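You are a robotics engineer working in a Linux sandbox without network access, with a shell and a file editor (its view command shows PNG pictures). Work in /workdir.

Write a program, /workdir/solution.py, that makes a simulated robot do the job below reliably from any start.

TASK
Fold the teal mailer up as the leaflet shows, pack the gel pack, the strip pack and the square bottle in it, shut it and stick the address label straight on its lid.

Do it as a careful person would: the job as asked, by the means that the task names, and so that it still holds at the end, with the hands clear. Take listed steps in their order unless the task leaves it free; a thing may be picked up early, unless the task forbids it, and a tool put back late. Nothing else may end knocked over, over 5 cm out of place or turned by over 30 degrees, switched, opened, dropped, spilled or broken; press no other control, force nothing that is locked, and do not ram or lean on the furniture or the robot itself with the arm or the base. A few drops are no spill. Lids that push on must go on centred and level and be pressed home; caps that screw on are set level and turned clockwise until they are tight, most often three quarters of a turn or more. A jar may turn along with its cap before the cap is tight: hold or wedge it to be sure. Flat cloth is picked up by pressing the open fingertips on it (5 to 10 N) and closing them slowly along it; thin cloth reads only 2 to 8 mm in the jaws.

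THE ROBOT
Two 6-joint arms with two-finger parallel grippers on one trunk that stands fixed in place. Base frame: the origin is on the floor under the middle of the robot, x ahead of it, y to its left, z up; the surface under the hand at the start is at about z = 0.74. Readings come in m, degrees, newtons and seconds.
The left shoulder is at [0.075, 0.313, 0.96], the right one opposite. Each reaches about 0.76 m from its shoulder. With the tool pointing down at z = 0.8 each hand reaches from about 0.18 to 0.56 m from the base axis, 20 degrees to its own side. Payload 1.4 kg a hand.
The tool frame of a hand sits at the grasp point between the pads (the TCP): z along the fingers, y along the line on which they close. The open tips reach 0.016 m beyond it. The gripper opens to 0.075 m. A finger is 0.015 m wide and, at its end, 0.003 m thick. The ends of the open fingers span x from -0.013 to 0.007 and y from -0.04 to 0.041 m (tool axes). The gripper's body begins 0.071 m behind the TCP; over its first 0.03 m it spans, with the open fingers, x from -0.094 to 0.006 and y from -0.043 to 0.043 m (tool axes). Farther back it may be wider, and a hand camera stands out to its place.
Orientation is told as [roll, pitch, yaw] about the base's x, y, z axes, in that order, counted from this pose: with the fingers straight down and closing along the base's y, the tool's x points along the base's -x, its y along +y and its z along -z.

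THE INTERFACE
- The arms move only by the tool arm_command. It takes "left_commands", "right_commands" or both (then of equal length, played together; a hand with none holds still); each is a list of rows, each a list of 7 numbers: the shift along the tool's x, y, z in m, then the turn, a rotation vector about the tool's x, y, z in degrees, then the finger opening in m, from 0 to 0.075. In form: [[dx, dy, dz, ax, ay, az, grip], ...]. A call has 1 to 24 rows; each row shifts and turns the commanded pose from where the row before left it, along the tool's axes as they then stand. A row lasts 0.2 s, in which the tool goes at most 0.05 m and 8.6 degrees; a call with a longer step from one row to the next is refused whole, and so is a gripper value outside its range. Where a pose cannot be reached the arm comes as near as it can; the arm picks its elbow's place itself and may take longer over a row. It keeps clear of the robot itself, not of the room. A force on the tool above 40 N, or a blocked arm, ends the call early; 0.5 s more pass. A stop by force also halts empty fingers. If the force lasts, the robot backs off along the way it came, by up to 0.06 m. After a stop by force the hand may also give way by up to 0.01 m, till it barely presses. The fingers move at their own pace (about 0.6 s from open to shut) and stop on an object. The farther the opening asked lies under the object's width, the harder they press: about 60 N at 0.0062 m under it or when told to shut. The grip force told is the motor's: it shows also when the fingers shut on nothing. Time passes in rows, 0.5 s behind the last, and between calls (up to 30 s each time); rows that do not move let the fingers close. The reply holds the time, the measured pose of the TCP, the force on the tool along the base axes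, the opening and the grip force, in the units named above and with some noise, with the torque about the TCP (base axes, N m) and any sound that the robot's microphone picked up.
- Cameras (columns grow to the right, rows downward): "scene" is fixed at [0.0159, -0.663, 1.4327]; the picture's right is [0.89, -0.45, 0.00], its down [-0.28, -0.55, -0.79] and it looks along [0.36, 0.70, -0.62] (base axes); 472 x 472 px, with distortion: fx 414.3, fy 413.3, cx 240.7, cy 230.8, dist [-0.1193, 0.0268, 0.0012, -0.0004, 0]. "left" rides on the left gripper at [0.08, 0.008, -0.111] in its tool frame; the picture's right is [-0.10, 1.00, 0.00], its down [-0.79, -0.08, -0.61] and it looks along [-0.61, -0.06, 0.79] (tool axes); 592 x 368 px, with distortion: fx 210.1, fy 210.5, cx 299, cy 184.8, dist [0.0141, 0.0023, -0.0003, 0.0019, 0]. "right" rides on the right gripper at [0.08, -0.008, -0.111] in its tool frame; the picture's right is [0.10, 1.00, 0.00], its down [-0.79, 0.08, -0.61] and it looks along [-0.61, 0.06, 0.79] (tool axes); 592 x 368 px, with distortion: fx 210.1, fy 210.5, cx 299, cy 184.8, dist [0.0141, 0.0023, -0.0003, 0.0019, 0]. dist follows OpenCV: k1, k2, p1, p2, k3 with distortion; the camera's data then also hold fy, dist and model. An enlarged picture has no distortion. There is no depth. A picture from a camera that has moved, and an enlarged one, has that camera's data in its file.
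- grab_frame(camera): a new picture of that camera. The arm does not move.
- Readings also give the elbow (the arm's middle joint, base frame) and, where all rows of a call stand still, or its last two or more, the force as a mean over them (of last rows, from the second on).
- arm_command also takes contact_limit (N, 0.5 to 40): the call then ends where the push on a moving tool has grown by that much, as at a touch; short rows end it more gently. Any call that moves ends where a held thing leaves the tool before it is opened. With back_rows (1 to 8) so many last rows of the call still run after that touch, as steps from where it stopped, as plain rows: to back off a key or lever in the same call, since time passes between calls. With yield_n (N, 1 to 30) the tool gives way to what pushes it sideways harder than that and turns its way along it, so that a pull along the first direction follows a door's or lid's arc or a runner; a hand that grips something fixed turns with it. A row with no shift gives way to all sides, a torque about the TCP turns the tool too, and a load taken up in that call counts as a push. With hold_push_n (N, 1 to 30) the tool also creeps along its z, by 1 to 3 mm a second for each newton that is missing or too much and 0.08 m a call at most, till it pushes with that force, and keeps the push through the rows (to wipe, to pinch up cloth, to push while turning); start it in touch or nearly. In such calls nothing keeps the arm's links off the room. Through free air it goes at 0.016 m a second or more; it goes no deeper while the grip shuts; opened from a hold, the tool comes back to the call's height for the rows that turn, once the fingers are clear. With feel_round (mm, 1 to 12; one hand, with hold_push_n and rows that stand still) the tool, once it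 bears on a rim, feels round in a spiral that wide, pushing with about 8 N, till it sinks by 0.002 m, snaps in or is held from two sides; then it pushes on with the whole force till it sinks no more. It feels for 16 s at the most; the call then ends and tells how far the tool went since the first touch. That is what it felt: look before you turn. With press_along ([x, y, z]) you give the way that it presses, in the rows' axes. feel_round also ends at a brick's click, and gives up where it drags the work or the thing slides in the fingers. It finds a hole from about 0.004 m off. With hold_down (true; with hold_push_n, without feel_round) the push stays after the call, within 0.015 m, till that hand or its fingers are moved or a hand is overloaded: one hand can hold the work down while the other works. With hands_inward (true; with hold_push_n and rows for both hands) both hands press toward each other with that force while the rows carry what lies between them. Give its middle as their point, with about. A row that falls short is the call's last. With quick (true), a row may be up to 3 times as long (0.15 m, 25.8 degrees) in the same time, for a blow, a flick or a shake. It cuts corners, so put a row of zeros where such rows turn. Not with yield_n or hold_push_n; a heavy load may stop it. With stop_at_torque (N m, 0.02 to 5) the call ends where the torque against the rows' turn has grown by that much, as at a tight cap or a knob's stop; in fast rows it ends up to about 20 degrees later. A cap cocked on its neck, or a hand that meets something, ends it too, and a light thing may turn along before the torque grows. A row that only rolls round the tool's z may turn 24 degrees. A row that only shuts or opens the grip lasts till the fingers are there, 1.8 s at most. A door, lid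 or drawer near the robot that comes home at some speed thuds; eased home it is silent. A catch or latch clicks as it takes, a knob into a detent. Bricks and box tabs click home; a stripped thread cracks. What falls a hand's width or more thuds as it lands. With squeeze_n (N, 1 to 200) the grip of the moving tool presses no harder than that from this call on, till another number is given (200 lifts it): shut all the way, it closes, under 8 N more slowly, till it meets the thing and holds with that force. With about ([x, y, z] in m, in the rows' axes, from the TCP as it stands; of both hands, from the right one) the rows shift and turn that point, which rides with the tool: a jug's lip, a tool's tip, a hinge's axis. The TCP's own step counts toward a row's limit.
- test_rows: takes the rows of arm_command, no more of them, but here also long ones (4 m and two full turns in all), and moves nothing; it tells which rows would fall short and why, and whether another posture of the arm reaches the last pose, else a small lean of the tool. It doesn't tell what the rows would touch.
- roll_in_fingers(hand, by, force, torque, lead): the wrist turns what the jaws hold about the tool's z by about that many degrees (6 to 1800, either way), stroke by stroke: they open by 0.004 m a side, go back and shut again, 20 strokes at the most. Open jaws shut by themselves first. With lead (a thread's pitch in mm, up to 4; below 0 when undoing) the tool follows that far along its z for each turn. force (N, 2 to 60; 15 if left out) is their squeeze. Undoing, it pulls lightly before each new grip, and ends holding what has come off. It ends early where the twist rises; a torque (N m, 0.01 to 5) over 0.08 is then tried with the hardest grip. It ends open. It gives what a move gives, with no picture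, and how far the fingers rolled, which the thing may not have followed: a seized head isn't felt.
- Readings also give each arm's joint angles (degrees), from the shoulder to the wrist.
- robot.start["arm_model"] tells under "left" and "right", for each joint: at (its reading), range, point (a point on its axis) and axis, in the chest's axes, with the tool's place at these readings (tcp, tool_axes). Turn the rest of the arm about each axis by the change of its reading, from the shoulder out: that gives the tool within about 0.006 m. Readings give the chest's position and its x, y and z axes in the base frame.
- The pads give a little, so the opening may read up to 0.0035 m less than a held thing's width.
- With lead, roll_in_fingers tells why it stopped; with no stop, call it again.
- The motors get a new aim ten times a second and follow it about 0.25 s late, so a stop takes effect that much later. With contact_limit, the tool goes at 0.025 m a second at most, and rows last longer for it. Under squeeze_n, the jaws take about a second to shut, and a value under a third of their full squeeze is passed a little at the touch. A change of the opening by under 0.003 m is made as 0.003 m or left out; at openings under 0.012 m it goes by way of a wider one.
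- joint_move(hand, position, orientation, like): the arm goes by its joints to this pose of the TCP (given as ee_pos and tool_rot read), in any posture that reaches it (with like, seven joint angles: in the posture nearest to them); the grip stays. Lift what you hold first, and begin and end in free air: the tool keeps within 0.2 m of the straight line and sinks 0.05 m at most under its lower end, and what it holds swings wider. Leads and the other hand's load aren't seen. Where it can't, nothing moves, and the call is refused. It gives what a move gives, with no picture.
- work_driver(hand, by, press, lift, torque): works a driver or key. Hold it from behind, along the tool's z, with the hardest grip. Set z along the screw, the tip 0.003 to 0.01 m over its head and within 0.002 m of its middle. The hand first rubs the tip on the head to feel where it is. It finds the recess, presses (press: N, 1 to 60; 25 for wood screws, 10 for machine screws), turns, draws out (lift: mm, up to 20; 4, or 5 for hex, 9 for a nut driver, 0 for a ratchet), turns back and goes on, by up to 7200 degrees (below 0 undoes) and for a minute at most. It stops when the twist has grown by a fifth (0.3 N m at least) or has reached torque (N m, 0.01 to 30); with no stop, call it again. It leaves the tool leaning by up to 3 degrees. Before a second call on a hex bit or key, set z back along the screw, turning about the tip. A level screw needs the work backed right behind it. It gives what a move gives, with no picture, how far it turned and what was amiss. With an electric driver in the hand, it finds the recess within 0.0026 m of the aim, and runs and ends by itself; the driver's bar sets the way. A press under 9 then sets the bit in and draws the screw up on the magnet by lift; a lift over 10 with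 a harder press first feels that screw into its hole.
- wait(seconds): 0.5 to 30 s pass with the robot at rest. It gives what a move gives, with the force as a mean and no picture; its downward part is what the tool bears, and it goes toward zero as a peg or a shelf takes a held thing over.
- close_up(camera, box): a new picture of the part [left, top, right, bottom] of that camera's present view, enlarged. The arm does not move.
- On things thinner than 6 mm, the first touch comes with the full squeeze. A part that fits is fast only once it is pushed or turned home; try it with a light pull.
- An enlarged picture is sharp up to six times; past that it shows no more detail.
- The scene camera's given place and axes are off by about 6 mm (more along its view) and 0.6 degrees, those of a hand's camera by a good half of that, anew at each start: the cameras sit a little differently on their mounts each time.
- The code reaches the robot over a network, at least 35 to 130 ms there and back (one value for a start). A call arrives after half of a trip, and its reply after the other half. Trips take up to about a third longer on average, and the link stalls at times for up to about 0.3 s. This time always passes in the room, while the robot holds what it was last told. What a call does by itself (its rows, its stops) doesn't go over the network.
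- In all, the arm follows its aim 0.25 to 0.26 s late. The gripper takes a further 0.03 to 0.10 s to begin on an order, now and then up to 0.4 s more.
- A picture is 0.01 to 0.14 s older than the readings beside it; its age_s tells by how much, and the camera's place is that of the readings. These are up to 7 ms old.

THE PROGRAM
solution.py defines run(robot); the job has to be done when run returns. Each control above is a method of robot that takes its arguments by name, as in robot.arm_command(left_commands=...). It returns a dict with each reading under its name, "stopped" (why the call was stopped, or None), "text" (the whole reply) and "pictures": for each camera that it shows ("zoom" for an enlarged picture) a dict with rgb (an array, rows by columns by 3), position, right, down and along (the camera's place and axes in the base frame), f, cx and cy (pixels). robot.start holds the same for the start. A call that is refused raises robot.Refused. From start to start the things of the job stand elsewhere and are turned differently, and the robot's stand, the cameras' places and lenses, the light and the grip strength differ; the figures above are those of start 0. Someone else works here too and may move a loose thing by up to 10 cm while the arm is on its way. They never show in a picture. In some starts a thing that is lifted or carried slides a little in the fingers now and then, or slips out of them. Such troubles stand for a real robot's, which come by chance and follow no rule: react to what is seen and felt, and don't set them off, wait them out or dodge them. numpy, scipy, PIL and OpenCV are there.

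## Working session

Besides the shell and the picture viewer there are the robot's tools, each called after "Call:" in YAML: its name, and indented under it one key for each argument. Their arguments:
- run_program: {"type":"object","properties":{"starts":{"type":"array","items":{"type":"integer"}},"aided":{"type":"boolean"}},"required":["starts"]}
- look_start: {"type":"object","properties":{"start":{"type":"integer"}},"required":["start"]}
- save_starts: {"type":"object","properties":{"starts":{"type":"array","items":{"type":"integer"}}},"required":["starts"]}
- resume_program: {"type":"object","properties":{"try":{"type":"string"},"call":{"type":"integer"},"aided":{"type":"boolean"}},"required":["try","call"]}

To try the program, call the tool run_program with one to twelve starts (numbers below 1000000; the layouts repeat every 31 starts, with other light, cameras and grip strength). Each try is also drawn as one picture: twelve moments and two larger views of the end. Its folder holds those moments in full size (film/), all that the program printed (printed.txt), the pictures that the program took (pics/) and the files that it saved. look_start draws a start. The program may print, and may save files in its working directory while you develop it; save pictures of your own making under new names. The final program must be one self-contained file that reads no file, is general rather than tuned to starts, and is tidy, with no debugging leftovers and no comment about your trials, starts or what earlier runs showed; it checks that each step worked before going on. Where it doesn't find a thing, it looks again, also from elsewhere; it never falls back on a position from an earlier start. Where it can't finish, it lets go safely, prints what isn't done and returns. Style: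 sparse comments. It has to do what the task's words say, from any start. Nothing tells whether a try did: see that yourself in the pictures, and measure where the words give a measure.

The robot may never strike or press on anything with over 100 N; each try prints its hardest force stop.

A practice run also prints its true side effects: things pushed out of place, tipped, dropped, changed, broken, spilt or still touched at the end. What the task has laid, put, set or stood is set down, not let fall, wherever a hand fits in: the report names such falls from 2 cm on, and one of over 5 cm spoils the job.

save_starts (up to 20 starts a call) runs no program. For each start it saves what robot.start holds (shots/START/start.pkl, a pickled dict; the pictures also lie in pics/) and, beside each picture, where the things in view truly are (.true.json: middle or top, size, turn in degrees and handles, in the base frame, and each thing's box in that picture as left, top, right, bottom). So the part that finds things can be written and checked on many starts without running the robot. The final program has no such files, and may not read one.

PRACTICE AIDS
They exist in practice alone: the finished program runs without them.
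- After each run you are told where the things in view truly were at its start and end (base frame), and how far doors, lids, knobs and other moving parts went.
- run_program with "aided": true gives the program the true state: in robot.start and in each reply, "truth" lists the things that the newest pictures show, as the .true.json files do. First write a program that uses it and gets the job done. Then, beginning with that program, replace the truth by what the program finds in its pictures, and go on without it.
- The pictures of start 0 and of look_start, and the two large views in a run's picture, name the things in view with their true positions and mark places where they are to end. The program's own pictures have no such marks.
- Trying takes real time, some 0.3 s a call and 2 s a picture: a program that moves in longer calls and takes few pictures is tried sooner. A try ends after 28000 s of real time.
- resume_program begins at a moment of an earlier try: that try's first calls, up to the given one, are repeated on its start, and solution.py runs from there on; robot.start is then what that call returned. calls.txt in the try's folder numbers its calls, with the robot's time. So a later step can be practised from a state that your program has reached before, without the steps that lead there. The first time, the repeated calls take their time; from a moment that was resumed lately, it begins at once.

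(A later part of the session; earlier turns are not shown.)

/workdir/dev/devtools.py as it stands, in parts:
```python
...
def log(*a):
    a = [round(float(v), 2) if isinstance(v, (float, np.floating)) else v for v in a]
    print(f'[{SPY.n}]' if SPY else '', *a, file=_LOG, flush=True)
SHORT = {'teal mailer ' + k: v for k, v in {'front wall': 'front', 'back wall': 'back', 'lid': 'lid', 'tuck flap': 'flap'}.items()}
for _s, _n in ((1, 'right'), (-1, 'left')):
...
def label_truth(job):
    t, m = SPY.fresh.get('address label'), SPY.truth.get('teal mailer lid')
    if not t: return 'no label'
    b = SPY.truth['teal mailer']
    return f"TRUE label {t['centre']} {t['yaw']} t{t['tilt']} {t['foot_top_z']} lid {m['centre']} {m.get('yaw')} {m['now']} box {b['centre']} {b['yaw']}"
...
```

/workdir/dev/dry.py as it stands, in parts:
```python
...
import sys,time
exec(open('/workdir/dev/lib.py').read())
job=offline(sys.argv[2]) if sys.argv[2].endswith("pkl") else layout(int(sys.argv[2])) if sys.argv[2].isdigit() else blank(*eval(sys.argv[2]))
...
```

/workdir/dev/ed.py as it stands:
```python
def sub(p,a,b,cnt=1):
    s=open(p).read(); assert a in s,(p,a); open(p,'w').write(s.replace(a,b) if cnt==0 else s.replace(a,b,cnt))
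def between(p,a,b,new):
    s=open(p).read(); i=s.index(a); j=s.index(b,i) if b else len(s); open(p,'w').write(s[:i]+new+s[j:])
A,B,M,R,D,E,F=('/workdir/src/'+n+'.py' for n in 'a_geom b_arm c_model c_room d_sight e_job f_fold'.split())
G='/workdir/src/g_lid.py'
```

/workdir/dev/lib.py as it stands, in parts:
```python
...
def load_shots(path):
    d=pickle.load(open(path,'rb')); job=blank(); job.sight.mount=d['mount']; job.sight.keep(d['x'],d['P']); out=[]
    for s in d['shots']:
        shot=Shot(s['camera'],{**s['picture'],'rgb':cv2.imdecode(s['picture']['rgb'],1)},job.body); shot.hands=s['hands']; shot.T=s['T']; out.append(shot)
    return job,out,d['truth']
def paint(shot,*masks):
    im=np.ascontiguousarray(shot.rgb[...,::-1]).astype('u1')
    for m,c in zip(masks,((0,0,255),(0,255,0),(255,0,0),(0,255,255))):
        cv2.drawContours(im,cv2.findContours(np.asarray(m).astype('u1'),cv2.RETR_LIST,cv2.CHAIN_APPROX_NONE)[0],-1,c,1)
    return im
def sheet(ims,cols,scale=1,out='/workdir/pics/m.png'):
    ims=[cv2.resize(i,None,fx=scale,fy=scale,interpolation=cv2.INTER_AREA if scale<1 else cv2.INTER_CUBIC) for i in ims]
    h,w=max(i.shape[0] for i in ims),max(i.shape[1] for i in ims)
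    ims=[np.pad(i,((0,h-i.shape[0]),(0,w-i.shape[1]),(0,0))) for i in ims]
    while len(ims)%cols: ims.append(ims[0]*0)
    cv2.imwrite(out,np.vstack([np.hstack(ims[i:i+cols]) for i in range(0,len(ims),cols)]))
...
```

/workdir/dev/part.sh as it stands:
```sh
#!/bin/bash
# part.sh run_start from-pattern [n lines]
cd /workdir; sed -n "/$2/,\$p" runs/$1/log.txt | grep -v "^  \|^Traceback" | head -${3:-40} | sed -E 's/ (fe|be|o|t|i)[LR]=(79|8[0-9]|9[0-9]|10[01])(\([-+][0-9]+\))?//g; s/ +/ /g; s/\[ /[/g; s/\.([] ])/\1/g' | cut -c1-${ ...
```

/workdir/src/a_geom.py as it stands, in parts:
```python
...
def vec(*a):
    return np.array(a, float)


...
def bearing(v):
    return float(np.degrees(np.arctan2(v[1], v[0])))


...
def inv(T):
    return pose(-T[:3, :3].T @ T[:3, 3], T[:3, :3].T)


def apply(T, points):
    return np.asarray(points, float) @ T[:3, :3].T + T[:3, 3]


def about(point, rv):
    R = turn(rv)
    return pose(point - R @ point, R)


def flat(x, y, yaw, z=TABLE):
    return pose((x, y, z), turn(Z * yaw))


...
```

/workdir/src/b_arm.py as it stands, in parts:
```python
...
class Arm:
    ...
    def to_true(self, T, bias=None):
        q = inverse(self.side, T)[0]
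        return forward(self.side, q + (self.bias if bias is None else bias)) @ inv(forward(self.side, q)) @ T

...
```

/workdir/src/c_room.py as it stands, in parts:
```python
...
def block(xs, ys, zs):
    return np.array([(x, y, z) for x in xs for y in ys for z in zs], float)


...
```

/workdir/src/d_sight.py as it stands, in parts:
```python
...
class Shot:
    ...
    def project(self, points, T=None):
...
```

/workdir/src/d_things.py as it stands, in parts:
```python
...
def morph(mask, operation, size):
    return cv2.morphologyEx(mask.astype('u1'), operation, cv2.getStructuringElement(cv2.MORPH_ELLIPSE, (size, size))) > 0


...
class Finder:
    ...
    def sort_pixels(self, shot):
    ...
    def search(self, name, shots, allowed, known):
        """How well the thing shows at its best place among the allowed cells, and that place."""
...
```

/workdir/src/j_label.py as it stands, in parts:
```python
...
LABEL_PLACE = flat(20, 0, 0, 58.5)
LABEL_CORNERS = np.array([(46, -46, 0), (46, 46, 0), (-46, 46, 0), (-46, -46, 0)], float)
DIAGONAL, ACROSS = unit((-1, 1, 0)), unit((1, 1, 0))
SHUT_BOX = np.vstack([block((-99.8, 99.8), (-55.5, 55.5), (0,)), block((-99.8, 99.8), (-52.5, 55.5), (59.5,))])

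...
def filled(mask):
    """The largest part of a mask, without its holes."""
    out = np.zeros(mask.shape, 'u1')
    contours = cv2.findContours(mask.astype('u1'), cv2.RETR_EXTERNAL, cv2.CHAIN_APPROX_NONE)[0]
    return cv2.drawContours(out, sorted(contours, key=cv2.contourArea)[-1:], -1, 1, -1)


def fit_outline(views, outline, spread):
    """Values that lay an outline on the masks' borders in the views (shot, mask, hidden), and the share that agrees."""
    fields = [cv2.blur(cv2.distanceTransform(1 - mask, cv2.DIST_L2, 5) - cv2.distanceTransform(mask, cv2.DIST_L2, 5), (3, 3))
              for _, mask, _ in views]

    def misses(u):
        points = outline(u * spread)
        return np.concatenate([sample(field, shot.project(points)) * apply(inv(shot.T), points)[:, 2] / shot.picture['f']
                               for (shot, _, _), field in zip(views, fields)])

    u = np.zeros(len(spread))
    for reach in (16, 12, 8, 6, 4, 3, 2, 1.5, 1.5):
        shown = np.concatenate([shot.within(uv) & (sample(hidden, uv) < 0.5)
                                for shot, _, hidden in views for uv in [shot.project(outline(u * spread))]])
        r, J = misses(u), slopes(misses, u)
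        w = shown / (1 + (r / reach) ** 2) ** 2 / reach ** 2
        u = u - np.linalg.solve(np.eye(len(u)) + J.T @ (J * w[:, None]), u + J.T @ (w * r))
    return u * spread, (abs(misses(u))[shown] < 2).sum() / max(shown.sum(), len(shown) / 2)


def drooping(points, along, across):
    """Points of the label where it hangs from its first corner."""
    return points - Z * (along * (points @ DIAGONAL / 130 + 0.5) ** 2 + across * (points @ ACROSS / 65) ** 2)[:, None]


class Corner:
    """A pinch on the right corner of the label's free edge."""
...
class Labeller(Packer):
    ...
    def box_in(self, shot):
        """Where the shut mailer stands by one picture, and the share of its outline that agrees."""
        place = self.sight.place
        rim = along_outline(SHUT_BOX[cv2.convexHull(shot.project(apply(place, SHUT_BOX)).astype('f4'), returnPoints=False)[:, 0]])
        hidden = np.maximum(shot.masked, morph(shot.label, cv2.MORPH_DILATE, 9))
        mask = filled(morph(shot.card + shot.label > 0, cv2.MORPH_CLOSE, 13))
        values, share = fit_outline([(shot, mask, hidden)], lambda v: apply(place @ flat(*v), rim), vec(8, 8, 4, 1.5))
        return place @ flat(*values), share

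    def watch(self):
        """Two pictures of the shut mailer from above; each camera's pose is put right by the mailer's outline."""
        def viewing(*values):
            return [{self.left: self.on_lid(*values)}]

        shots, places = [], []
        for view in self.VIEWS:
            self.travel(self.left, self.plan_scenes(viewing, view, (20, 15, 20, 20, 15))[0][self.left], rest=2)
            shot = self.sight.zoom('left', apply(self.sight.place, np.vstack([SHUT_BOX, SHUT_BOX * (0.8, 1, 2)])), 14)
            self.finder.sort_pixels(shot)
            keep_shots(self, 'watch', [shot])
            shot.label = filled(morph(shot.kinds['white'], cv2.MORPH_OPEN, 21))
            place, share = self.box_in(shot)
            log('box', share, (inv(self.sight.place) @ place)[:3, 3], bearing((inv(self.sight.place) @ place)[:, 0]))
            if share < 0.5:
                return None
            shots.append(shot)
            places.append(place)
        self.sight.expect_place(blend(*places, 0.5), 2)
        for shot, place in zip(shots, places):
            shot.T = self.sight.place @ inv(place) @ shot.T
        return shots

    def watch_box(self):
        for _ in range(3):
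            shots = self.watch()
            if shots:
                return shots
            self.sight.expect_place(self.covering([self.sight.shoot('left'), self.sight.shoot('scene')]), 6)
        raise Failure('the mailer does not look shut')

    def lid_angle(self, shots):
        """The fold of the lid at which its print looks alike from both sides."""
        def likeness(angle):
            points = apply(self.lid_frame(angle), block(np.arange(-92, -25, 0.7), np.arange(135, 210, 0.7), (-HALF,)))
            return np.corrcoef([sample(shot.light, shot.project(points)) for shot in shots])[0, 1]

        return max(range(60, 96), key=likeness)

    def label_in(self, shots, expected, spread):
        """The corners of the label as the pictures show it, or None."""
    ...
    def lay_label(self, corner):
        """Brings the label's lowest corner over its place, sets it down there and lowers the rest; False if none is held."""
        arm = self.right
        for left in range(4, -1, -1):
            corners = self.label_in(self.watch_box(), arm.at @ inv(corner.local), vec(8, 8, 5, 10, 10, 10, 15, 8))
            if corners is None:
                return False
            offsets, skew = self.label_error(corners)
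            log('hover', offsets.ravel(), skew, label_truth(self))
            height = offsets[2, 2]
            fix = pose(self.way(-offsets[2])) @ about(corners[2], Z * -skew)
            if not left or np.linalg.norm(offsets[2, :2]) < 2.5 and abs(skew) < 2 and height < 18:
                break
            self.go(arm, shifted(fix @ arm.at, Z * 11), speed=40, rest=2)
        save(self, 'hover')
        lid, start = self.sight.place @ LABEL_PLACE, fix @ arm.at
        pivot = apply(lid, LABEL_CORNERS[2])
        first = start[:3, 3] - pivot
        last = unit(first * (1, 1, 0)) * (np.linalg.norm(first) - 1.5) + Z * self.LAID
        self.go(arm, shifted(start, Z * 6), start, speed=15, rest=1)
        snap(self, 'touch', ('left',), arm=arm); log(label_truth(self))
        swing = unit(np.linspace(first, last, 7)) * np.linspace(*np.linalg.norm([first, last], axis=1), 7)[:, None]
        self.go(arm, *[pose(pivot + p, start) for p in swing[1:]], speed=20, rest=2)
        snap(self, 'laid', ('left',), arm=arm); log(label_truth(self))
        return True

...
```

View /workdir/pics/m.png

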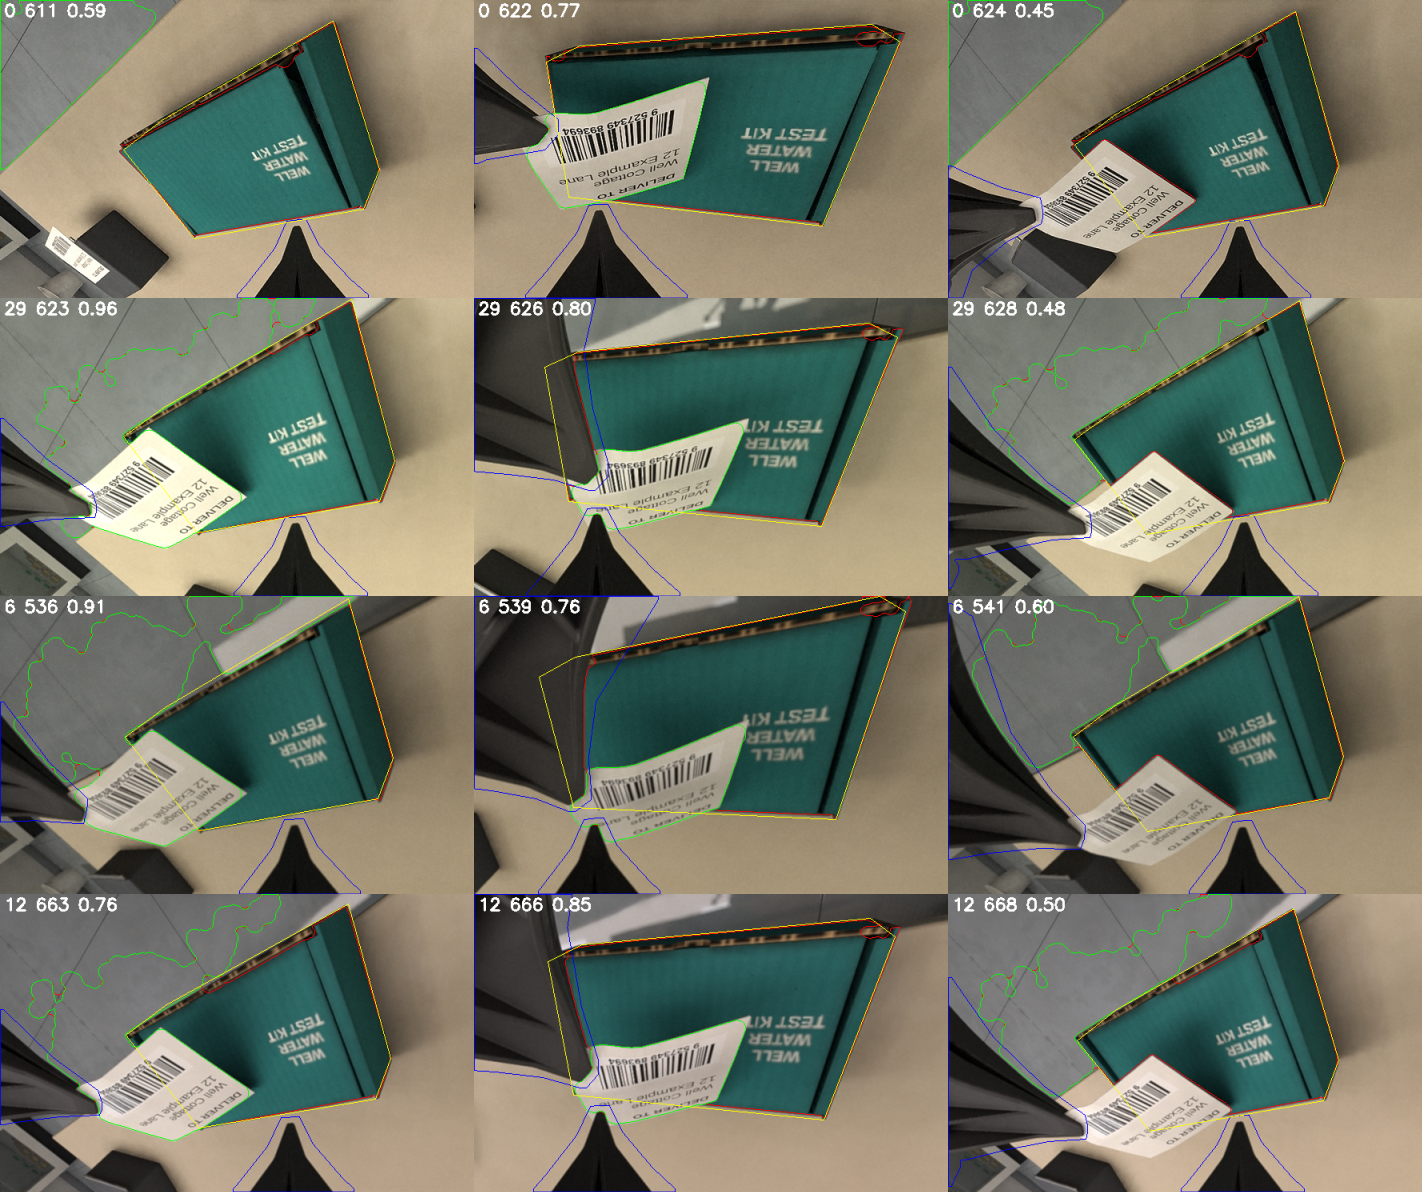

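```bash
cd /workdir; cat > /tmp/e.py <<'EOF'
exec(open('/workdir/dev/ed.py').read())
T='/workdir/src/d_things.py'; H='/workdir/src/h_pack.py'; J='/workdir/src/j_label.py'
sub(J,'block((-99.8, 99.8), (-52.5, 55.5), (59.5,))','block((-99.8, 99.8), (-56, 55.5), (59.5,))')
sub(J,'''def fit_outline(''','''def label_pixels(shot, expected):
    """The bright patch at and round the place where the label is expected."""
    core, near = (np.zeros(shot.light.shape, 'u1') for _ in range(2))
    for mask, scale in ((core, 0.7), (near, 1.7)):
        corners = apply(expected, drooping(LABEL_CORNERS, 0, 0) * scale)
        cv2.fillConvexPoly(mask, np.clip(shot.project(corners), -2000, 2000).astype('i4'), 1)
    white = shot.kinds['white'] & (shot.masked < 0.5)
    if (white & (core > 0)).sum() < 0.3 * core.sum() + 1:
        return core * 0
    bright = cv2.blur(shot.light, (3, 3)) > 0.8 * np.percentile(shot.light[white & (core > 0)], 70)
    patch = shot.kinds['white'] & morph(morph(bright, cv2.MORPH_OPEN, 2), cv2.MORPH_CLOSE, 17) & (near > 0)
    count, parts = cv2.connectedComponents(morph(patch, cv2.MORPH_OPEN, 13).astype('u1'))
    return filled(parts == 1 + np.bincount(parts[core > 0], minlength=count + 1)[1:].argmax())


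def fit_outline(''')
sub(J,'drooping(LABEL_CORNERS, 0, 0) * scale','LABEL_CORNERS * scale')
sub(J,'''        mask = filled(morph(shot.card + shot.label > 0, cv2.MORPH_CLOSE, 13))
''','''        cut = shot.kinds['dark'] & morph(shot.card, cv2.MORPH_DILATE, 45)
        mask = filled(morph((shot.card + shot.label > 0) | cut, cv2.MORPH_CLOSE, 13))
''')
sub(J,'def watch(self):','def watch(self, label):')
sub(J,'''            shot.label = filled(morph(shot.kinds['white'], cv2.MORPH_OPEN, 21))
''','''            shot.label = label_pixels(shot, self.sight.place @ LABEL_PLACE if label is None else label)
''')
sub(J,'''    def watch_box(self):
        for _ in range(3):
            shots = self.watch()''','''    def watch_box(self, label=None):
        for _ in range(3):
            shots = self.watch(label)''')
sub(J,'''            corners = self.label_in(self.watch_box(), arm.at @ inv(corner.local), vec(8, 8, 5, 10, 10, 10, 15, 8))
''','''            held = arm.at @ inv(corner.local)
            corners = self.label_in(self.watch_box(held @ about(Corner.AT, ACROSS * -12)), held, vec(8, 8, 5, 10, 10, 10, 15, 8))
''')
EOF
python3 /tmp/e.py; grep -n "def restore" -B1 -A1 dev/devtools.py | head -3; cat > /tmp/v.py <<'EOF'
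exec(open('/workdir/dev/lib.py').read())
import re
ims=[]
for s in (0,29,6,12,20):
    text=open(f'/workdir/runs/090_start{s}/log.txt').read()
    corner=Corner(*map(float,re.search(r'plan labelling \[(.*?)\]',text)[1].split()))
    pair=[]
    for f in sorted(glob.glob(f'/workdir/runs/090_start{s}/shots_*_watch.pkl')):
        n=int(f.split('_')[-2])
        job,(shot,),truth=load_shots(f)
        job.finder.sort_pixels(shot)
        at=job.right.to_true(shot.hands['right'][0])
        near=np.linalg.norm(at[:3,3]-job.sight.place[:3,3])<220 and at[2,3]<930
        held=at@inv(corner.local)
        shot.label = label_pixels(shot, held@about(Corner.AT,ACROSS*-12) if near else job.sight.place@LABEL_PLACE)
        place,share=job.box_in(shot)
        m=truth['teal mailer']; d=inv(flat(m['centre'][0]*1000,m['centre'][1]*1000,m['yaw']))@place
        cut = shot.kinds['dark'] & morph(shot.card, cv2.MORPH_DILATE, 45)
        mask = filled(morph((shot.card + shot.label > 0) | cut, cv2.MORPH_CLOSE, 13))
        im=paint(shot,mask,shot.label)
        cv2.polylines(im,[cv2.convexHull(shot.project(apply(place,SHUT_BOX)).astype('i4'))],True,(0,255,255),1)
        cv2.polylines(im,[shot.project(apply(held@about(Corner.AT,ACROSS*-12),LABEL_CORNERS)).astype('i4')],True,(255,0,0),1)
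        cv2.putText(im,f'{s} {n} {share:.2f}',(5,20),0,0.7,(255,255,255),2)
        print(s,n,near,round(share,2),d[:3,3],round(bearing(d[:,0]),1),shot.label.sum())
        if (s,n) in ((0,611),(0,622),(0,624),(29,623),(29,626),(29,628),(6,536),(6,539),(6,541),(12,668)) or s==20 and n>570: ims.append(im)
        shot.T=job.sight.place@inv(place)@shot.T
        pair.append(shot)
        if len(pair)==2:
            if near: job.label_in(pair,held,vec(8, 8, 5, 10, 10, 10, 15, 8))
            else: print('lid',job.lid_angle(pair),truth['teal mailer lid']['now'])
            pair=[]
sheet(ims,3,0.8)
EOF
rm -f pics/m.png; python3 /tmp/v.py
```

```text
56-    log('SAVED', tag)
57:def restore(blob):
58-    import base64
0 609 False 1.0 [-1.7  9.   0.1] 0.8 0
0 611 False 0.84 [-3.1  9.7 -0. ] 1.5 0
lid 84 81.6
0 622 True 1.0 [-1.6  9.3 -0.3] 0.7 22237
0 624 True 0.87 [-2.7 10.1 -1.7] 1.1 16136
label 0.97 [ 3.5  4.1  6.  -9.1  0.3  0.6 15.1  2.8]
0 628 True 1.0 [-2.   9.2 -0.3] 0.7 22473
0 630 True 0.9 [-2.9 10.4 -2. ] 1.3 15814
label 0.97 [-2.   3.   7.9 -8.2  1.5  0.4 18.   3. ]
0 634 True 1.0 [-2.6  9.7 -0.7] 0.7 22990
0 636 True 0.9 [-2.8 10.3 -2.3] 1.1 15977
label 0.98 [-1.7  3.4  8.  -8.6  0.8  0.8 16.3  2.9]
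29 607 False 0.77 [-7.2 -0.9 -0.1] 3.8 0
29 609 False 0.81 [-9.8  0.8  0.1] 1.9 0
lid 94 91.2
29 621 True 0.74 [-7.  -0.8  0.1] 3.9 23808
29 623 True 0.87 [-8.5  2.6 -2.3] 1.7 17620
label 0.89 [  4.5  -1.2   5.  -10.6  -0.7  -0.3  14.1   1.7]
29 626 True 0.77 [-6.7  0.3  0.7] 4.5 16460
29 628 True 0.85 [-8.6  2.5 -0. ] 2.2 14678
label 0.96 [  3.8  -1.    1.5 -11.2   0.2  -0.9  14.3   1.3]
29 632 True 0.73 [-7.4  0.5  0.5] 4.6 16237
29 634 True 0.78 [-8.1  2.9  0.1] 1.8 14847
label 0.93 [  3.8  -0.9   1.5 -10.2   0.7  -0.9  17.2   1.9]
29 638 True 0.73 [-7.   0.4  0.8] 4.6 16256
29 640 True 0.8 [-8.1  2.7 -0.1] 1.8 14776
label 0.96 [  3.5  -0.8   1.6 -10.9   0.1  -0.9  15.    1.3]
6 520 False 0.71 [2.  1.8 0.2] 1.9 0
6 522 False 0.69 [ 0.5  5.2 -0.6] 0.8 0
lid 94 91.2
6 534 True 0.71 [2.2 1.8 0.3] 2.0 23452
6 536 True 0.76 [ 0.9  6.  -2.5] 0.6 17283
label 0.94 [-3.1 -3.2  3.8 -9.6  1.8 -2.  16.   2.6]
6 539 True 0.57 [ 2.4  3.7 -0.6] 0.3 16986
6 541 True 0.74 [ 1.5  6.5 -0.8] -0.0 14954
label 0.98 [-4.1 -2.6  2.6 -7.9  1.6 -1.  19.9  4.2]
12 648 False 0.76 [ 0.1 -0.8 -0.1] 2.7 0
12 650 False 0.7 [-1.8  2.2 -0.7] 1.9 0
lid 95 91.4
12 661 True 0.79 [ 0.7 -0.7  0.2] 2.8 23828
12 663 True 0.8 [-1.4  2.5 -2.5] 1.5 16340
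label 0.94 [ -1.5  -1.6   5.1 -10.3   1.6  -2.2  17.    2.2]
12 666 True 0.76 [ 0.9 -0.7  1.1] 2.9 16769
12 668 True 0.72 [-0.7  3.9 -0.8] 0.9 13622
label 0.9 [ -2.6  -2.8   2.7 -10.8   0.4  -1.4  16.    2.3]
12 681 True 0.65 [-0.1 -0.5 -0.4] 2.7 0
12 683 True 0.85 [-1.9  2.1 -1.6] 1.6 6206
label 0.1 [ 1.   1.6 -0.1 -9.   2.5 -3.6  1.5  5.6]
20 529 False 1.0 [ 0.8  8.  -0.2] -0.1 0
20 531 False 0.8 [-0.5  8.8 -0.5] 0.7 0
lid 85 82.4
20 542 True 1.0 [-0.2  8.3 -1.8] -0.2 22987
20 544 True 0.93 [-0.8  9.4 -2. ] 0.6 16422
label 0.97 [ 0.4  0.9  3.7 -9.3  0.6 -1.1 17.6  3.4]
20 547 True 0.98 [-0.   8.5 -0.6] -0.3 16830
20 549 True 0.9 [-1.   8.8 -0.3] 0.8 14670
label 0.97 [-1.5  1.4  3.  -9.4  0.6 -0.5 17.7  3.6]
20 552 True 0.98 [ 0.2  7.9 -0.6] -0.4 17375
20 554 True 0.93 [-0.8  9.7 -0.8] 0.6 14421
label 0.98 [-1.3  1.4  3.5 -8.8  0.9 -0.3 19.1  3.5]
20 585 False 0.9 [ 1.3  8.5 -0.3] 0.5 24744
20 587 False 0.91 [-1.   8.1  0.1] 1.1 13258
lid 93 91.4
```

View /workdir/pics/m.png

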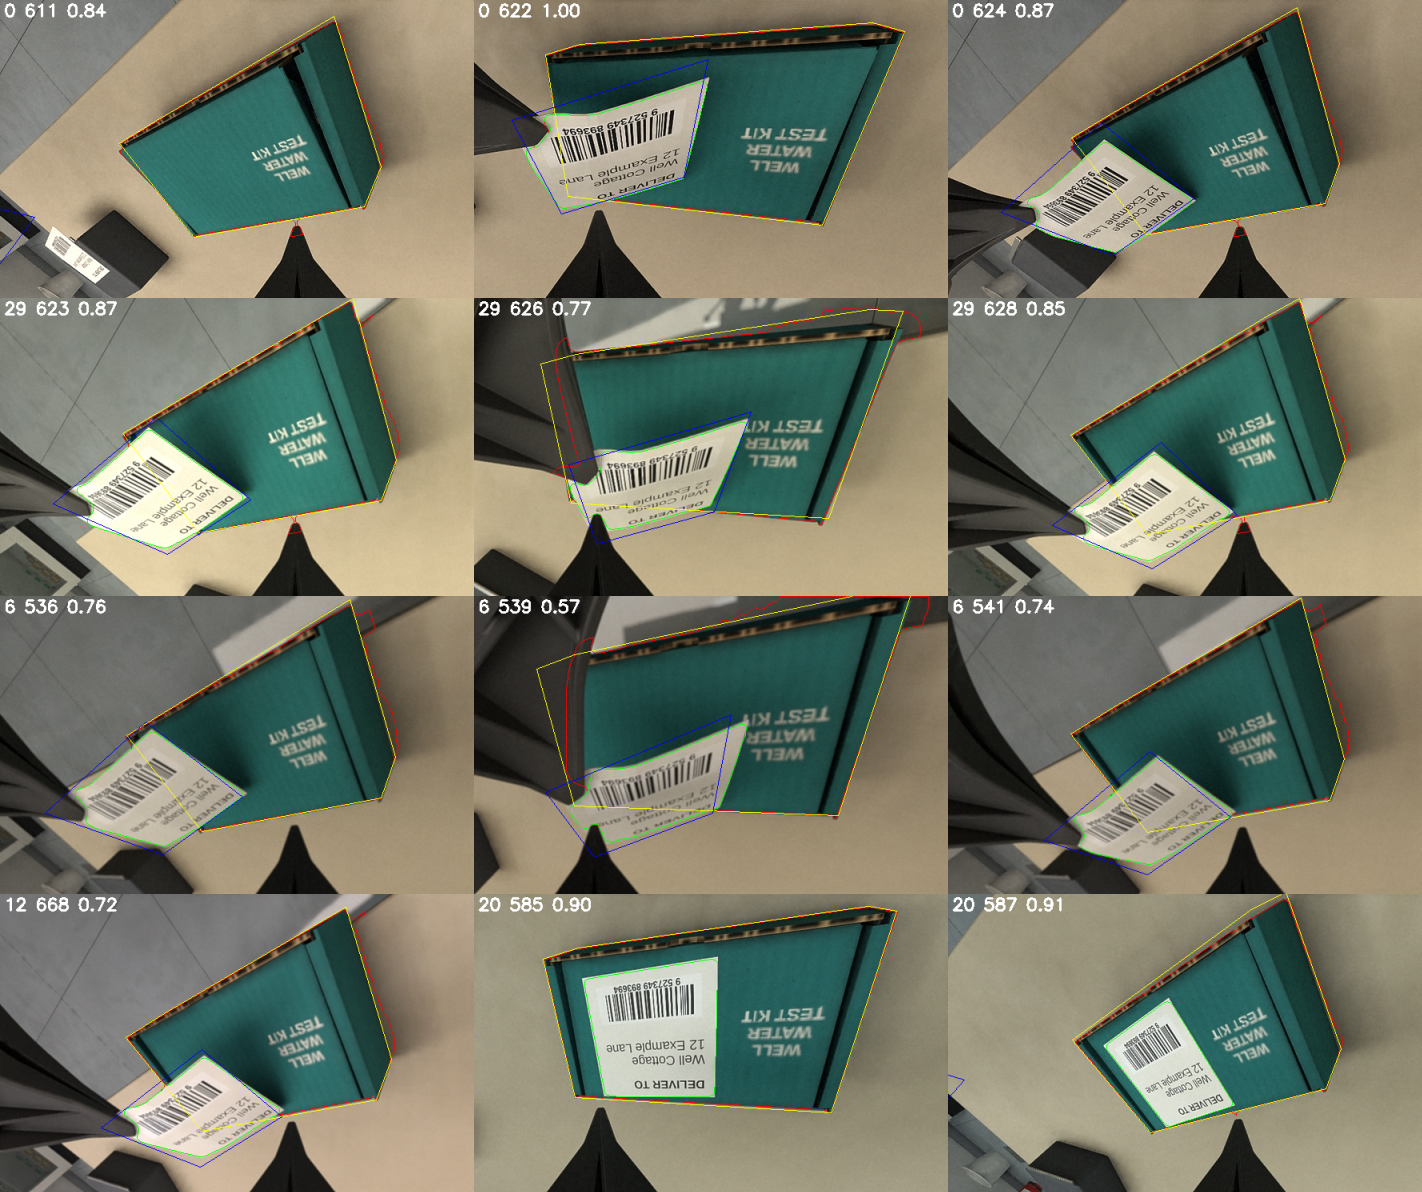

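```bash
cd /workdir; cat src/g_lid.py
```

```text
# ---------------------------------------------------------------- the lid

class Comb:
    """A hand that comes over a crease: one fingertip folds the panel toward the other, which stays behind the lid."""

    def __init__(self, name, flip, along, slant):
        self.name, self.flip, self.along, self.slant = name, flip, along, slant

    def aim(self, frame, angle, radius, tilt, width, back=0, **folds):
        _, at, out, _ = PANELS[self.name]
        side = abs(np.cross(out, Z))
        inward, closing = Z * cos(angle) - out * sin(angle), Z * cos(tilt) + out * sin(tilt)
        z = (Z * sin(tilt) - out * cos(tilt)) * cos(self.slant) - side * sin(self.slant)
        tip = at + side * self.along + radius * (out * cos(angle) + Z * sin(angle)) - HALF * inward
        tip = tip - closing * (width / 2 + 3 * (inward @ closing > 0))
        T = frame @ pose(tip, np.c_[np.cross(self.flip * closing, z), self.flip * closing, z])
        return Aim(backed(T, back), width, frame[:3, :3] @ inward, {**folds, self.name: max(0, angle)},
                   family('lid') if angle > -10 else ())


class Closer(Folder):
    # The fold, the fingertip's distance from the crease, the hand's tilt and its opening.
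    WING = np.array([(-25, 35, 15, 14), (5, 33, 15, 14), (45, 31, 12, 30), (90, 30, 5, 50), (125, 30, 0, 44),
                     (155, 31, 0, 27), (176, 31, 0, 7)], float)
    FLAP = np.array([(-22, 45, 15, 24), (5, 44, 15, 24), (45, 42, 15, 44), (85, 38, 25, 58), (113, 35, 35, 50)], float)
    AJAR, CORNER = 18, 38

    def lid_frame(self, angle):
        return self.sight.place @ frames({'back': self.sight.folds['back'], 'lid': angle})['lid']

    def hold_lid(self, arm, frame, inset, widths):
        """Checks the pinch on the lid and presses the mailer down with it; from now on the hand tells where the lid is."""
        if not widths[0] < arm.width < widths[1]:
            raise Failure('the fingers have missed the lid')
        frame = frame @ pose(Z * (apply(inv(frame), arm.at[:3, 3])[2] - HALF - inset))
        self.anchor = arm.name, inv(arm.at) @ frame
        self.go(arm, Aim(arm.at, 0, -Z * 12), rest=1)

    def held_lid(self):
        """Renews the mailer's place and the lid's fold from the hand that holds the lid."""
        name, offset = self.anchor
        T = getattr(self, name).at
        normal, (x, _, z) = (T @ offset)[:3, 2], inv(offset)[:3, 3]
        angle, yaw = np.degrees(np.arcsin(-normal[2])), bearing(normal) + 90
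        on_lid = T[:3, 3] - normal * (z - HALF)
        across = 54 - (on_lid[2] - TABLE - 58 - HALF) * np.tan(np.radians(angle))
        self.sight.expect_place(flat(*(on_lid - turn(Z * yaw) @ (x, across, 0))[:2], yaw), 4)
        self.sight.expect('back', 90, 1)
        self.sight.expect('lid', angle, 3)
        return self.lid_frame(angle)

    def comb_aim(self, comb, table, stage, frame, **more):
        return comb.aim(frame, *(np.interp(stage, 10 * np.arange(len(table)), column) for column in table.T), **more)

    def take_lid(self, arm):
        s, place = arm.side, self.sight.place

        def taking(flip, along, slant):
            pinch = Pinch('lid', flip, -s * along, 86, -s * slant)
            return [{arm: pinch.aim(place, {'back': self.sight.folds['back'], 'lid': 0}, 40, back=back)} for back in (75, 0)]

        before, there = (scene[arm] for scene in self.plan_scenes(taking, (55, 35), (20, 25), SIGNS[1]))
        self.travel(arm, before, there)
        self.go(arm, Aim(there.T, 0), rest=3)
        self.hold_lid(arm, self.lid_frame(0), 0, (1, 4.5))

    def fold_wing(self, s):
        """Folds a wing flat on the lid and keeps both pinched."""
        arm, upright = self.arm_at(s), self.held_lid()

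        def combing(*stance):
            comb = Comb(('wing', s), *stance)
            aims = [self.comb_aim(comb, self.WING, stage, upright, back=back) for stage, back in ((0, 40), (0, 0), (30, 0), (60, 0))]
            if s < 0:
                aims.append(self.comb_aim(comb, self.WING, 60, self.lid_frame(self.AJAR), lid=self.AJAR, flap=116))
                aims[-1].touch = ['lid', comb.name]
            return [{arm: aim} for aim in aims]

        def aim_at(stage):
            return self.comb_aim(comb, self.WING, stage, self.held_lid())

        stance = self.plan(combing, (162, 35), (12, 20), SIGNS[1])
        comb = Comb(('wing', s), *stance)
        self.travel(arm, combing(*stance)[0][arm], aim_at(0).T)
        effort = 3
        for stages in ((12, 16), (20, 25, 30), (40, 50)):
            effort = self.steer(arm, aim_at, stages, effort, 7)
            snap(self, f'wing{stages[-1]}', (arm.name,), arm=arm)
        self.go(arm, Aim(arm.goal, 0), Aim(aim_at(60).T, 0), rest=3)
        snap(self, 'squeezed', (arm.name,), arm=arm)
        self.sight.expect(('wing', s), 172, 3)
        self.hold_lid(arm, self.held_lid(), 2, (3.5, 11))
        self.held_lid()
        log(err(self))

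    def leave_wing(self, s):
        arm = self.arm_at(s)
        self.go(arm, Aim(arm.at, 0), Aim(arm.at, 24), rest=2)
        ahead = self.way((0, -1, 0))
        self.go(arm, Aim(shifted(backed(arm.goal, 15), ahead * 12), 50), Aim(shifted(backed(arm.goal, 50), ahead * 20), 70),
                Aim(shifted(backed(arm.goal, 95), ahead * 20), 70), speed=80)
        self.sight.expect(('wing', s), 101, 5)
        snap(self, 'wing', (arm.name,), arm=arm)

    def corner_aim(self, comb, lid):
        """The corner of lid and flap, held between the fingertips and pushed toward the table."""
        aim = comb.aim(self.lid_frame(lid), *self.FLAP[-1, :3], self.CORNER, lid=lid)
        slope = np.clip(lid - 30, 0, 20)
        aim.push = self.way((0, sin(slope), -cos(slope)))
        return aim

    def fold_flap(self):
        arm, holder = self.right, self.left
        grasp = inv(self.held_lid()) @ holder.at
        self.go(holder, *[Aim(self.lid_frame(a) @ grasp, 0, -Z * 12) for a in (self.AJAR / 2, self.AJAR)], speed=60, rest=1)
        ajar = self.held_lid()
        snap(self, 'ajar', ('right',), arm=self.left)

        def aim_at(stage):
            return self.comb_aim(comb, self.FLAP, stage, self.held_lid())

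        def combing(*stance):
            comb = Comb('flap', *stance)
            aims = [self.comb_aim(comb, self.FLAP, k, ajar, back=back) for k, back in ((0, 20), (0, 0), (40, 0))]
            return [{arm: aim} for aim in aims] + [{arm: self.corner_aim(comb, 68), holder: Aim(self.rest_pose(holder), 0)}]

        stance = self.plan(combing, (20, 15), (25, 25), SIGNS[1])
        comb = Comb('flap', *stance)
        self.travel(arm, combing(*stance)[0][arm], aim_at(0).T)
        effort = 6
        for stages in ((12, 16), (20, 25), (30, 35), (40,)):
            effort = self.steer(arm, aim_at, stages, effort, 11)
            snap(self, f'flap{stages[-1]}', (arm.name,), arm=arm)
            log(err(self))
        self.sight.expect('flap', 112, 4)
        corner = self.corner_aim(comb, self.sight.folds['lid'])
        self.go(arm, Aim(corner.T, corner.grip, arm.push), speed=20, rest=2)
        self.go(arm, Aim(corner.T, corner.grip, corner.push * 6))
        snap(self, 'corner', (arm.name,), arm=arm)
        return comb

    def shut(self, comb):
        arm = self.right
        for lid, effort in zip((28, 36, 44, 52, 58, 64, 69), (6.5, 6.5, 6, 5, 4.5, 4, 3.5)):
            aim = self.corner_aim(comb, lid)
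            self.go(arm, Aim(aim.T, aim.grip, aim.push * effort), speed=90)
            snap(self, f'lid{lid}', ('left',), arm=arm)
        save(self, 'tucked')
        start = self.corner_aim(comb, 69)
        for lid, lean, width, push in ((69, 17, 58, 4), (72, 34, 75, 4), (81, 34, 75, 5), (90, 34, 75, 6), (90, 34, 75, 10)):
            R = turn(self.way(-X) * lean) @ start.T[:3, :3]
            tip = apply(self.lid_frame(lid), (comb.along, 183, -1))
            self.go(arm, Aim(pose(tip + R[:, 1] * comb.flip * width / 2, R), width, -Z * push), speed=50, rest=1)
            snap(self, f'down{lid}', ('left',), arm=arm)
        self.robot.wait(seconds=10)
        self.go(arm, shifted(arm.goal, Z * 60), rest=3)
        for name in family('lid'):
            self.sight.expect(name, 90, 1)
        snap(self, 'free', ('scene', 'left'), arm=arm)

    def close(self):
        self.look(self.left, self.right, moved=6)
        self.take_side(1)
        self.set_tray(flat(max(self.edge + 50, 390), 0, -90))
        save(self, 'square')
        self.take_lid(self.left)
        self.fold_wing(1)
        self.let_go(self.left, 40, 75)
        self.fold_wing(-1)
        self.leave_wing(1)
        save(self, 'wings')
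        comb = self.fold_flap()
        self.leave_wing(-1)
        self.shut(comb)
```

```bash
cd /workdir; cat > /tmp/e.py <<'EOF'
exec(open('/workdir/dev/ed.py').read())
T='/workdir/src/d_things.py'; H='/workdir/src/h_pack.py'; J='/workdir/src/j_label.py'
sub(J,'block((-99.8, 99.8), (-56, 55.5), (59.5,))','block((-99.8, 99.8), (-52.5, 55.5), (59.5,))')
sub(J,'''        cut = shot.kinds['dark'] & morph(shot.card, cv2.MORPH_DILATE, 45)
        mask = filled(morph((shot.card + shot.label > 0) | cut, cv2.MORPH_CLOSE, 13))
''','''        mask = filled(morph(shot.card + shot.label > 0, cv2.MORPH_CLOSE, 13))
''')
sub(J,'if share < 0.5:','if share < 0.4:')
EOF
python3 /tmp/e.py; python3 /tmp/v.py | grep -v "^label" | paste - - | cut -c1-130; for s in 0 20 6; do echo == $s; W=190 dev/part.sh 090_start$s "\] corner" 17 | sed -E 's/back=9. |front=8. //g; s/\| r at/@/; s/goal .*F/F/'; done
```

```text
0 609 False 0.76 [-1.7  9.7  0.2] 0.6 0	0 611 False 0.59 [-1.4 12.2 -0.7] 1.6 0
lid 86 81.6	0 622 True 0.77 [-1.6 10.2 -0.3] 0.7 22237
0 624 True 0.54 [-1.4 12.1 -0.9] 1.4 16136	0 628 True 0.75 [-2.1 10.  -0.1] 0.6 22473
0 630 True 0.51 [-1.4 12.4 -0.8] 1.5 15814	0 634 True 0.74 [-2.5 10.4 -0.1] 0.8 22990
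0 636 True 0.51 [-1.4 12.1 -0.6] 1.4 15977	29 607 False 0.73 [-6.9  2.8 -1.1] 2.1 0
29 609 False 0.77 [-7.7  4.4 -1.1] 2.2 0	lid 95 91.2
29 621 True 0.71 [-7.2  2.9 -0.9] 2.1 23808	29 623 True 0.65 [-7.1  5.  -1.2] 2.5 17620
29 626 True 0.8 [-6.6  3.1 -0.2] 2.2 16460	29 628 True 0.73 [-7.1  5.1 -0.8] 2.3 14678
29 632 True 0.8 [-7.2  3.1 -0.4] 2.1 16237	29 634 True 0.74 [-7.   5.1 -0.4] 2.2 14847
29 638 True 0.79 [-7.   3.1 -0.4] 2.1 16256	29 640 True 0.73 [-6.9  4.9 -1.1] 2.2 14776
6 520 False 0.76 [ 2.4  5.5 -0.5] -0.3 0	6 522 False 0.65 [ 2.6  7.7 -1.7] 0.4 0
lid 95 91.2	6 534 True 0.71 [ 2.1  5.7 -0.5] -0.2 23452
6 536 True 0.55 [ 2.8  8.7 -1.1] 0.9 17283	6 539 True 0.76 [ 2.5  6.1 -0. ] -0.1 16986
6 541 True 0.66 [ 2.6  8.  -1.5] 0.5 14954	12 648 False 0.79 [ 0.5  2.8 -1.5] 0.6 0
12 650 False 0.72 [ 0.3  5.1 -1.8] 1.4 0	lid 95 91.4
12 661 True 0.75 [ 0.8  2.9 -0.5] 0.6 23828	12 663 True 0.56 [ 0.2  4.7 -1.1] 1.3 16340
12 666 True 0.85 [ 1.   2.8 -0.2] 0.6 16769	12 668 True 0.63 [ 0.6  5.6 -1.6] 1.5 13622
12 681 True 0.62 [ 0.5  3.  -1.3] 0.7 0	12 683 True 0.56 [ 0.2  4.7 -1.2] 1.3 6206
20 529 False 0.88 [ 0.7  8.2 -0.1] -0.5 0	20 531 False 0.73 [ 0.8 10.2 -1.1] 0.3 0
lid 87 82.4	20 542 True 0.94 [-0.1  8.7 -1.2] -0.2 22987
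20 544 True 0.57 [ 0.3 11.1 -1.2] 0.6 16422	20 547 True 0.96 [-0.1  9.3 -0.7] 0.1 16830
20 549 True 0.66 [ 0.6 11.5 -1. ] 1.1 14670	20 552 True 0.94 [ 0.2  8.7 -0.3] 0.0 17375
20 554 True 0.64 [ 0.7 12.  -0.9] 0.9 14421	20 585 False 0.79 [ 1.2  8.9 -0.3] 0.4 24744
20 587 False 0.83 [ 1.5 11.6 -1.3] 0.6 13258	lid 95 91.4
== 0
[568] corner [0.38, -0.005, 0.741] -89.0 t0 wL=172 flap=116 lid=20 wR=103 @ [20.4 18.2 130.6] F [-0.2 -1.5 -6.1] w 37.1
[571] wing [0.38, -0.005, 0.741] -89.0 t0 flap=116 lid=20 wR=103 wL=108 front=90 | l at [-134.7 -0.8 155.5] F [-2.1 -0.8 2.1] w 70.0
[573] lid28 [0.38, -0.005, 0.741] -89.0 t0 flap=116 lid=29 wR=103 wL=108 front=90 @ [21.4 7.7 123.1] F [-0.3 -0.6 -6.7] w 36.7
[575] lid36 [0.38, -0.005, 0.741] -89.0 t0 flap=116 lid=37 wR=103 wL=108 front=90 @ [22.3 -0.6 114.8] F [-0.3 -0 -5.8] w 36.7
[577] lid44 [0.38, -0.005, 0.741] -89.0 t0 flap=116 lid=46 wR=103 front=90 wL=108 @ [22.5 -8 105.1] F [-0.2 0 -4 ] w 36.4
[579] lid52 [0.38, -0.005, 0.741] -89.0 t0 flap=116 lid=54 wR=103 front=90 wL=105 @ [23.7 -13.1 94.9] F [-0.1 -0.4 -1.7] w 36.4
[581] lid58 [0.38, -0.005, 0.741] -89.0 t0 flap=116 lid=60 wR=103 front=90 wL=103 @ [23 -17.8 86.5] F [0.5 -1.5 0 ] w 36.4
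[583] lid64 [0.38, -0.005, 0.741] -89.0 t0 flap=115 lid=66 front=90 wR=103 wL=103 @ [23.1 -20.6 79.3] F [0.7 -2.3 0.8] w 36.4
[585] lid69 [0.38, -0.005, 0.741] -89.0 t0 flap=114 lid=71 front=90 wR=103 wL=103 @ [23.8 -22.6 72.1] F [0.4 -1.8 -0.8] w 36.4
[585] SAVED tucked
[587] down69 [0.376, -0.005, 0.741] -90.0 t0 flap=103 lid=65 wR=103 wL=103 @ [22.7 -31.7 78.1] F [0.1 -2.5 -3 ] w 57.8
[589] down72 [0.375, -0.005, 0.741] -90.0 t0 flap=103 lid=66 wR=103 wL=103 @ [22.1 -38.8 82.8] F [-0.1 -2.5 -1.9] w 75.1
[591] down81 [0.375, -0.005, 0.741] -90.0 t0 flap=98 lid=80 wR=103 wL=103 @ [21.7 -44.2 69.6] F [-0.6 -2 -4.6] w 75.1
[593] down90 [0.375, -0.005, 0.741] -90.0 t0 flap=98 lid=80 wR=103 wL=104 @ [21.8 -44.3 68.7] F [-2.2 -0.9 -12 ] w 74.8
[595] down90 [0.375, -0.005, 0.741] -90.0 t0 flap=98 lid=80 wR=103 wL=104 @ [22.5 -44.3 67.6] F [-2.1 -1.3 -14.7] w 74.8
[599] free [0.371, -0.008, 0.741] -92.0 t0 lid=82 flap=97 wR=103 wL=112 @ [22.5 -53.9 120.7] F [0.3 -0.8 3.5] w 75.1
[606] shut [0.371, -0.008, 0.741] -92.0 t0 wR=103 wL=112 | 
== 20
[488] corner [0.378, -0.008, 0.741] -88.0 t0 wL=172 flap=116 lid=20 wR=103 @ [21 17.6 130.8] F [-0.6 -1.4 -8 ] w 38.2
[491] wing [0.378, -0.008, 0.741] -88.0 t0 flap=116 lid=21 wR=103 wL=108 front=90 | l at [-139.5 1.2 151.1] F [-0.9 0 2.8] w 69.6
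[493] lid28 [0.378, -0.008, 0.741] -88.0 t0 flap=116 lid=31 wR=103 wL=108 front=90 @ [21.7 5.4 121.2] F [-0.1 -0.3 -6 ] w 38.7
[495] lid36 [0.378, -0.008, 0.741] -88.0 t0 flap=116 lid=39 wR=103 wL=108 front=90 @ [22.8 -2.1 112.6] F [-0.2 0.2 -5.5] w 38.7
[497] lid44 [0.378, -0.008, 0.741] -88.0 t0 flap=116 lid=48 wR=103 front=90 wL=108 @ [22.9 -9.1 102.7] F [0.1 -0 -3 ] w 38.7
[499] lid52 [0.381, -0.008, 0.741] -88.0 t0 flap=115 lid=57 wR=103 front=90 wL=103 @ [23 -12.7 91.5] F [0.9 -1.6 1 ] w 38.6
[501] lid58 [0.381, -0.008, 0.741] -88.0 t0 flap=115 lid=63 wR=103 front=90 wL=103 @ [22.8 -16.2 83.3] F [1.6 -3.3 3.5] w 38.6
[503] lid64 [0.381, -0.008, 0.741] -88.0 t0 flap=116 lid=64 front=90 wR=103 wL=103 @ [22.1 -17.3 80.7] F [0.8 -3.1 0.4] w 38.7
[505] lid69 [0.383, -0.006, 0.741] -88.0 t0 flap=116 lid=64 front=90 wR=103 wL=104 @ [20.5 -16.1 79.6] F [0.6 -3 -1.6] w 38.7
[505] SAVED tucked
[507] down69 [0.384, -0.007, 0.741] -88.0 t0 flap=104 lid=66 wR=103 wL=103 @ [21.6 -25.6 77.2] F [0.2 -4.1 -1.1] w 58.6
[509] down72 [0.383, -0.007, 0.741] -88.0 t0 flap=103 lid=71 wR=103 wL=103 @ [21.8 -33.6 79.5] F [0.6 -3.6 1.1] w 74.9
[511] down81 [0.383, -0.007, 0.741] -88.0 t0 flap=98 lid=80 wR=103 @ [21 -37.1 69.6] F [-0.6 -3 -3.4] w 74.9
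[513] down90 [0.383, -0.007, 0.741] -88.0 t0 flap=98 lid=80 wR=103 @ [20.8 -37.3 68.1] F [-2 -2.1 -9.8] w 74.6
[515] down90 [0.383, -0.007, 0.741] -88.0 t0 flap=98 lid=81 wR=103 @ [21.6 -37 66.6] F [-1.7 -2.6 -12.3] w 74.6
[519] free [0.377, -0.011, 0.741] -89.0 t0 flap=96 lid=82 wR=103 wL=103 @ [21.6 -50.2 116.3] F [1.2 -2 6.9] w 74.7
[526] shut [0.377, -0.011, 0.741] -89.0 t0 wR=103 wL=103 flap=96 | 
== 6
[479] corner [0.396, -0.003, 0.741] -89.0 t0 wL=172 flap=116 lid=20 wR=103 @ [20.1 18.4 131.7] F [-0.6 -1.6 -8 ] w 36.4
[482] wing [0.396, -0.003, 0.741] -89.0 t0 flap=116 lid=20 wR=103 wL=108 front=90 | l at [-135.3 -2.6 154.4] F [-2.8 -1.1 3.7] w 70.1
[484] lid28 [0.396, -0.003, 0.741] -89.0 t0 flap=116 lid=34 wR=103 wL=104 front=90 @ [21.1 2.9 119.4] F [0.3 -0.4 -4.8] w 36.6
[486] lid36 [0.396, -0.003, 0.741] -89.0 t0 flap=115 lid=44 wR=103 front=90 wL=103 @ [22.4 -5.7 109.6] F [0.4 -0.1 -3.7] w 36.5
[488] lid44 [0.396, -0.003, 0.741] -89.0 t0 flap=115 lid=52 wR=103 front=90 wL=103 @ [22.5 -12 99.7] F [0.6 -0.1 -2 ] w 36.6
[490] lid52 [0.396, -0.003, 0.741] -89.0 t0 flap=115 lid=60 wR=103 front=90 wL=103 @ [22.3 -17.1 89.5] F [1.4 -1.1 0.8] w 36.6
[492] lid58 [0.397, -0.003, 0.741] -89.0 t0 flap=114 lid=66 front=90 wR=103 wL=103 @ [22.4 -20.1 81.3] F [1.4 -2 2 ] w 36.6
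[494] lid64 [0.397, -0.003, 0.741] -89.0 t0 flap=113 lid=72 front=90 wR=103 @ [22.3 -22.8 74.5] F [2.1 -3.5 3.9] w 36.6
[496] lid69 [0.397, -0.003, 0.741] -89.0 t0 flap=107 lid=74 front=90 wR=103 @ [22.5 -26.6 71.3] F [1.1 -1.5 0.6] w 36.3
[496] SAVED tucked
[498] down69 [0.393, -0.004, 0.741] -90.0 t0 flap=102 lid=70 wR=103 @ [23.8 -34.2 74.7] F [0.2 -2.5 -1.8] w 58.5
[500] down72 [0.393, -0.004, 0.741] -90.0 t0 flap=101 lid=73 wR=103 @ [24.3 -41.2 78.1] F [-0 -2.3 -0.2] w 74.9
[502] down81 [0.393, -0.004, 0.741] -90.0 t0 flap=97 lid=82 wR=103 @ [23.4 -45.1 68.4] F [-0.3 -2.2 -2.9] w 74.9
[504] down90 [0.392, -0.004, 0.741] -90.0 t0 flap=88 lid=91 wR=103 @ [23.6 -46.1 57.8] F [-0.8 -1.9 -5.3] w 74.8
[506] down90 [0.392, -0.004, 0.741] -90.0 t0 flap=88 lid=91 wR=103 @ [24 -46.2 57.7] F [0 -2.4 -5.2] w 74.9
[510] free [0.391, -0.005, 0.741] -90.0 t0 lid=91 flap=88 wR=103 @ [21 -54.4 118 ] F [0.7 -1.1 4.8] w 74.8
[517] shut [0.391, -0.005, 0.741] -90.0 t0 wR=103 wL=103 | 
```

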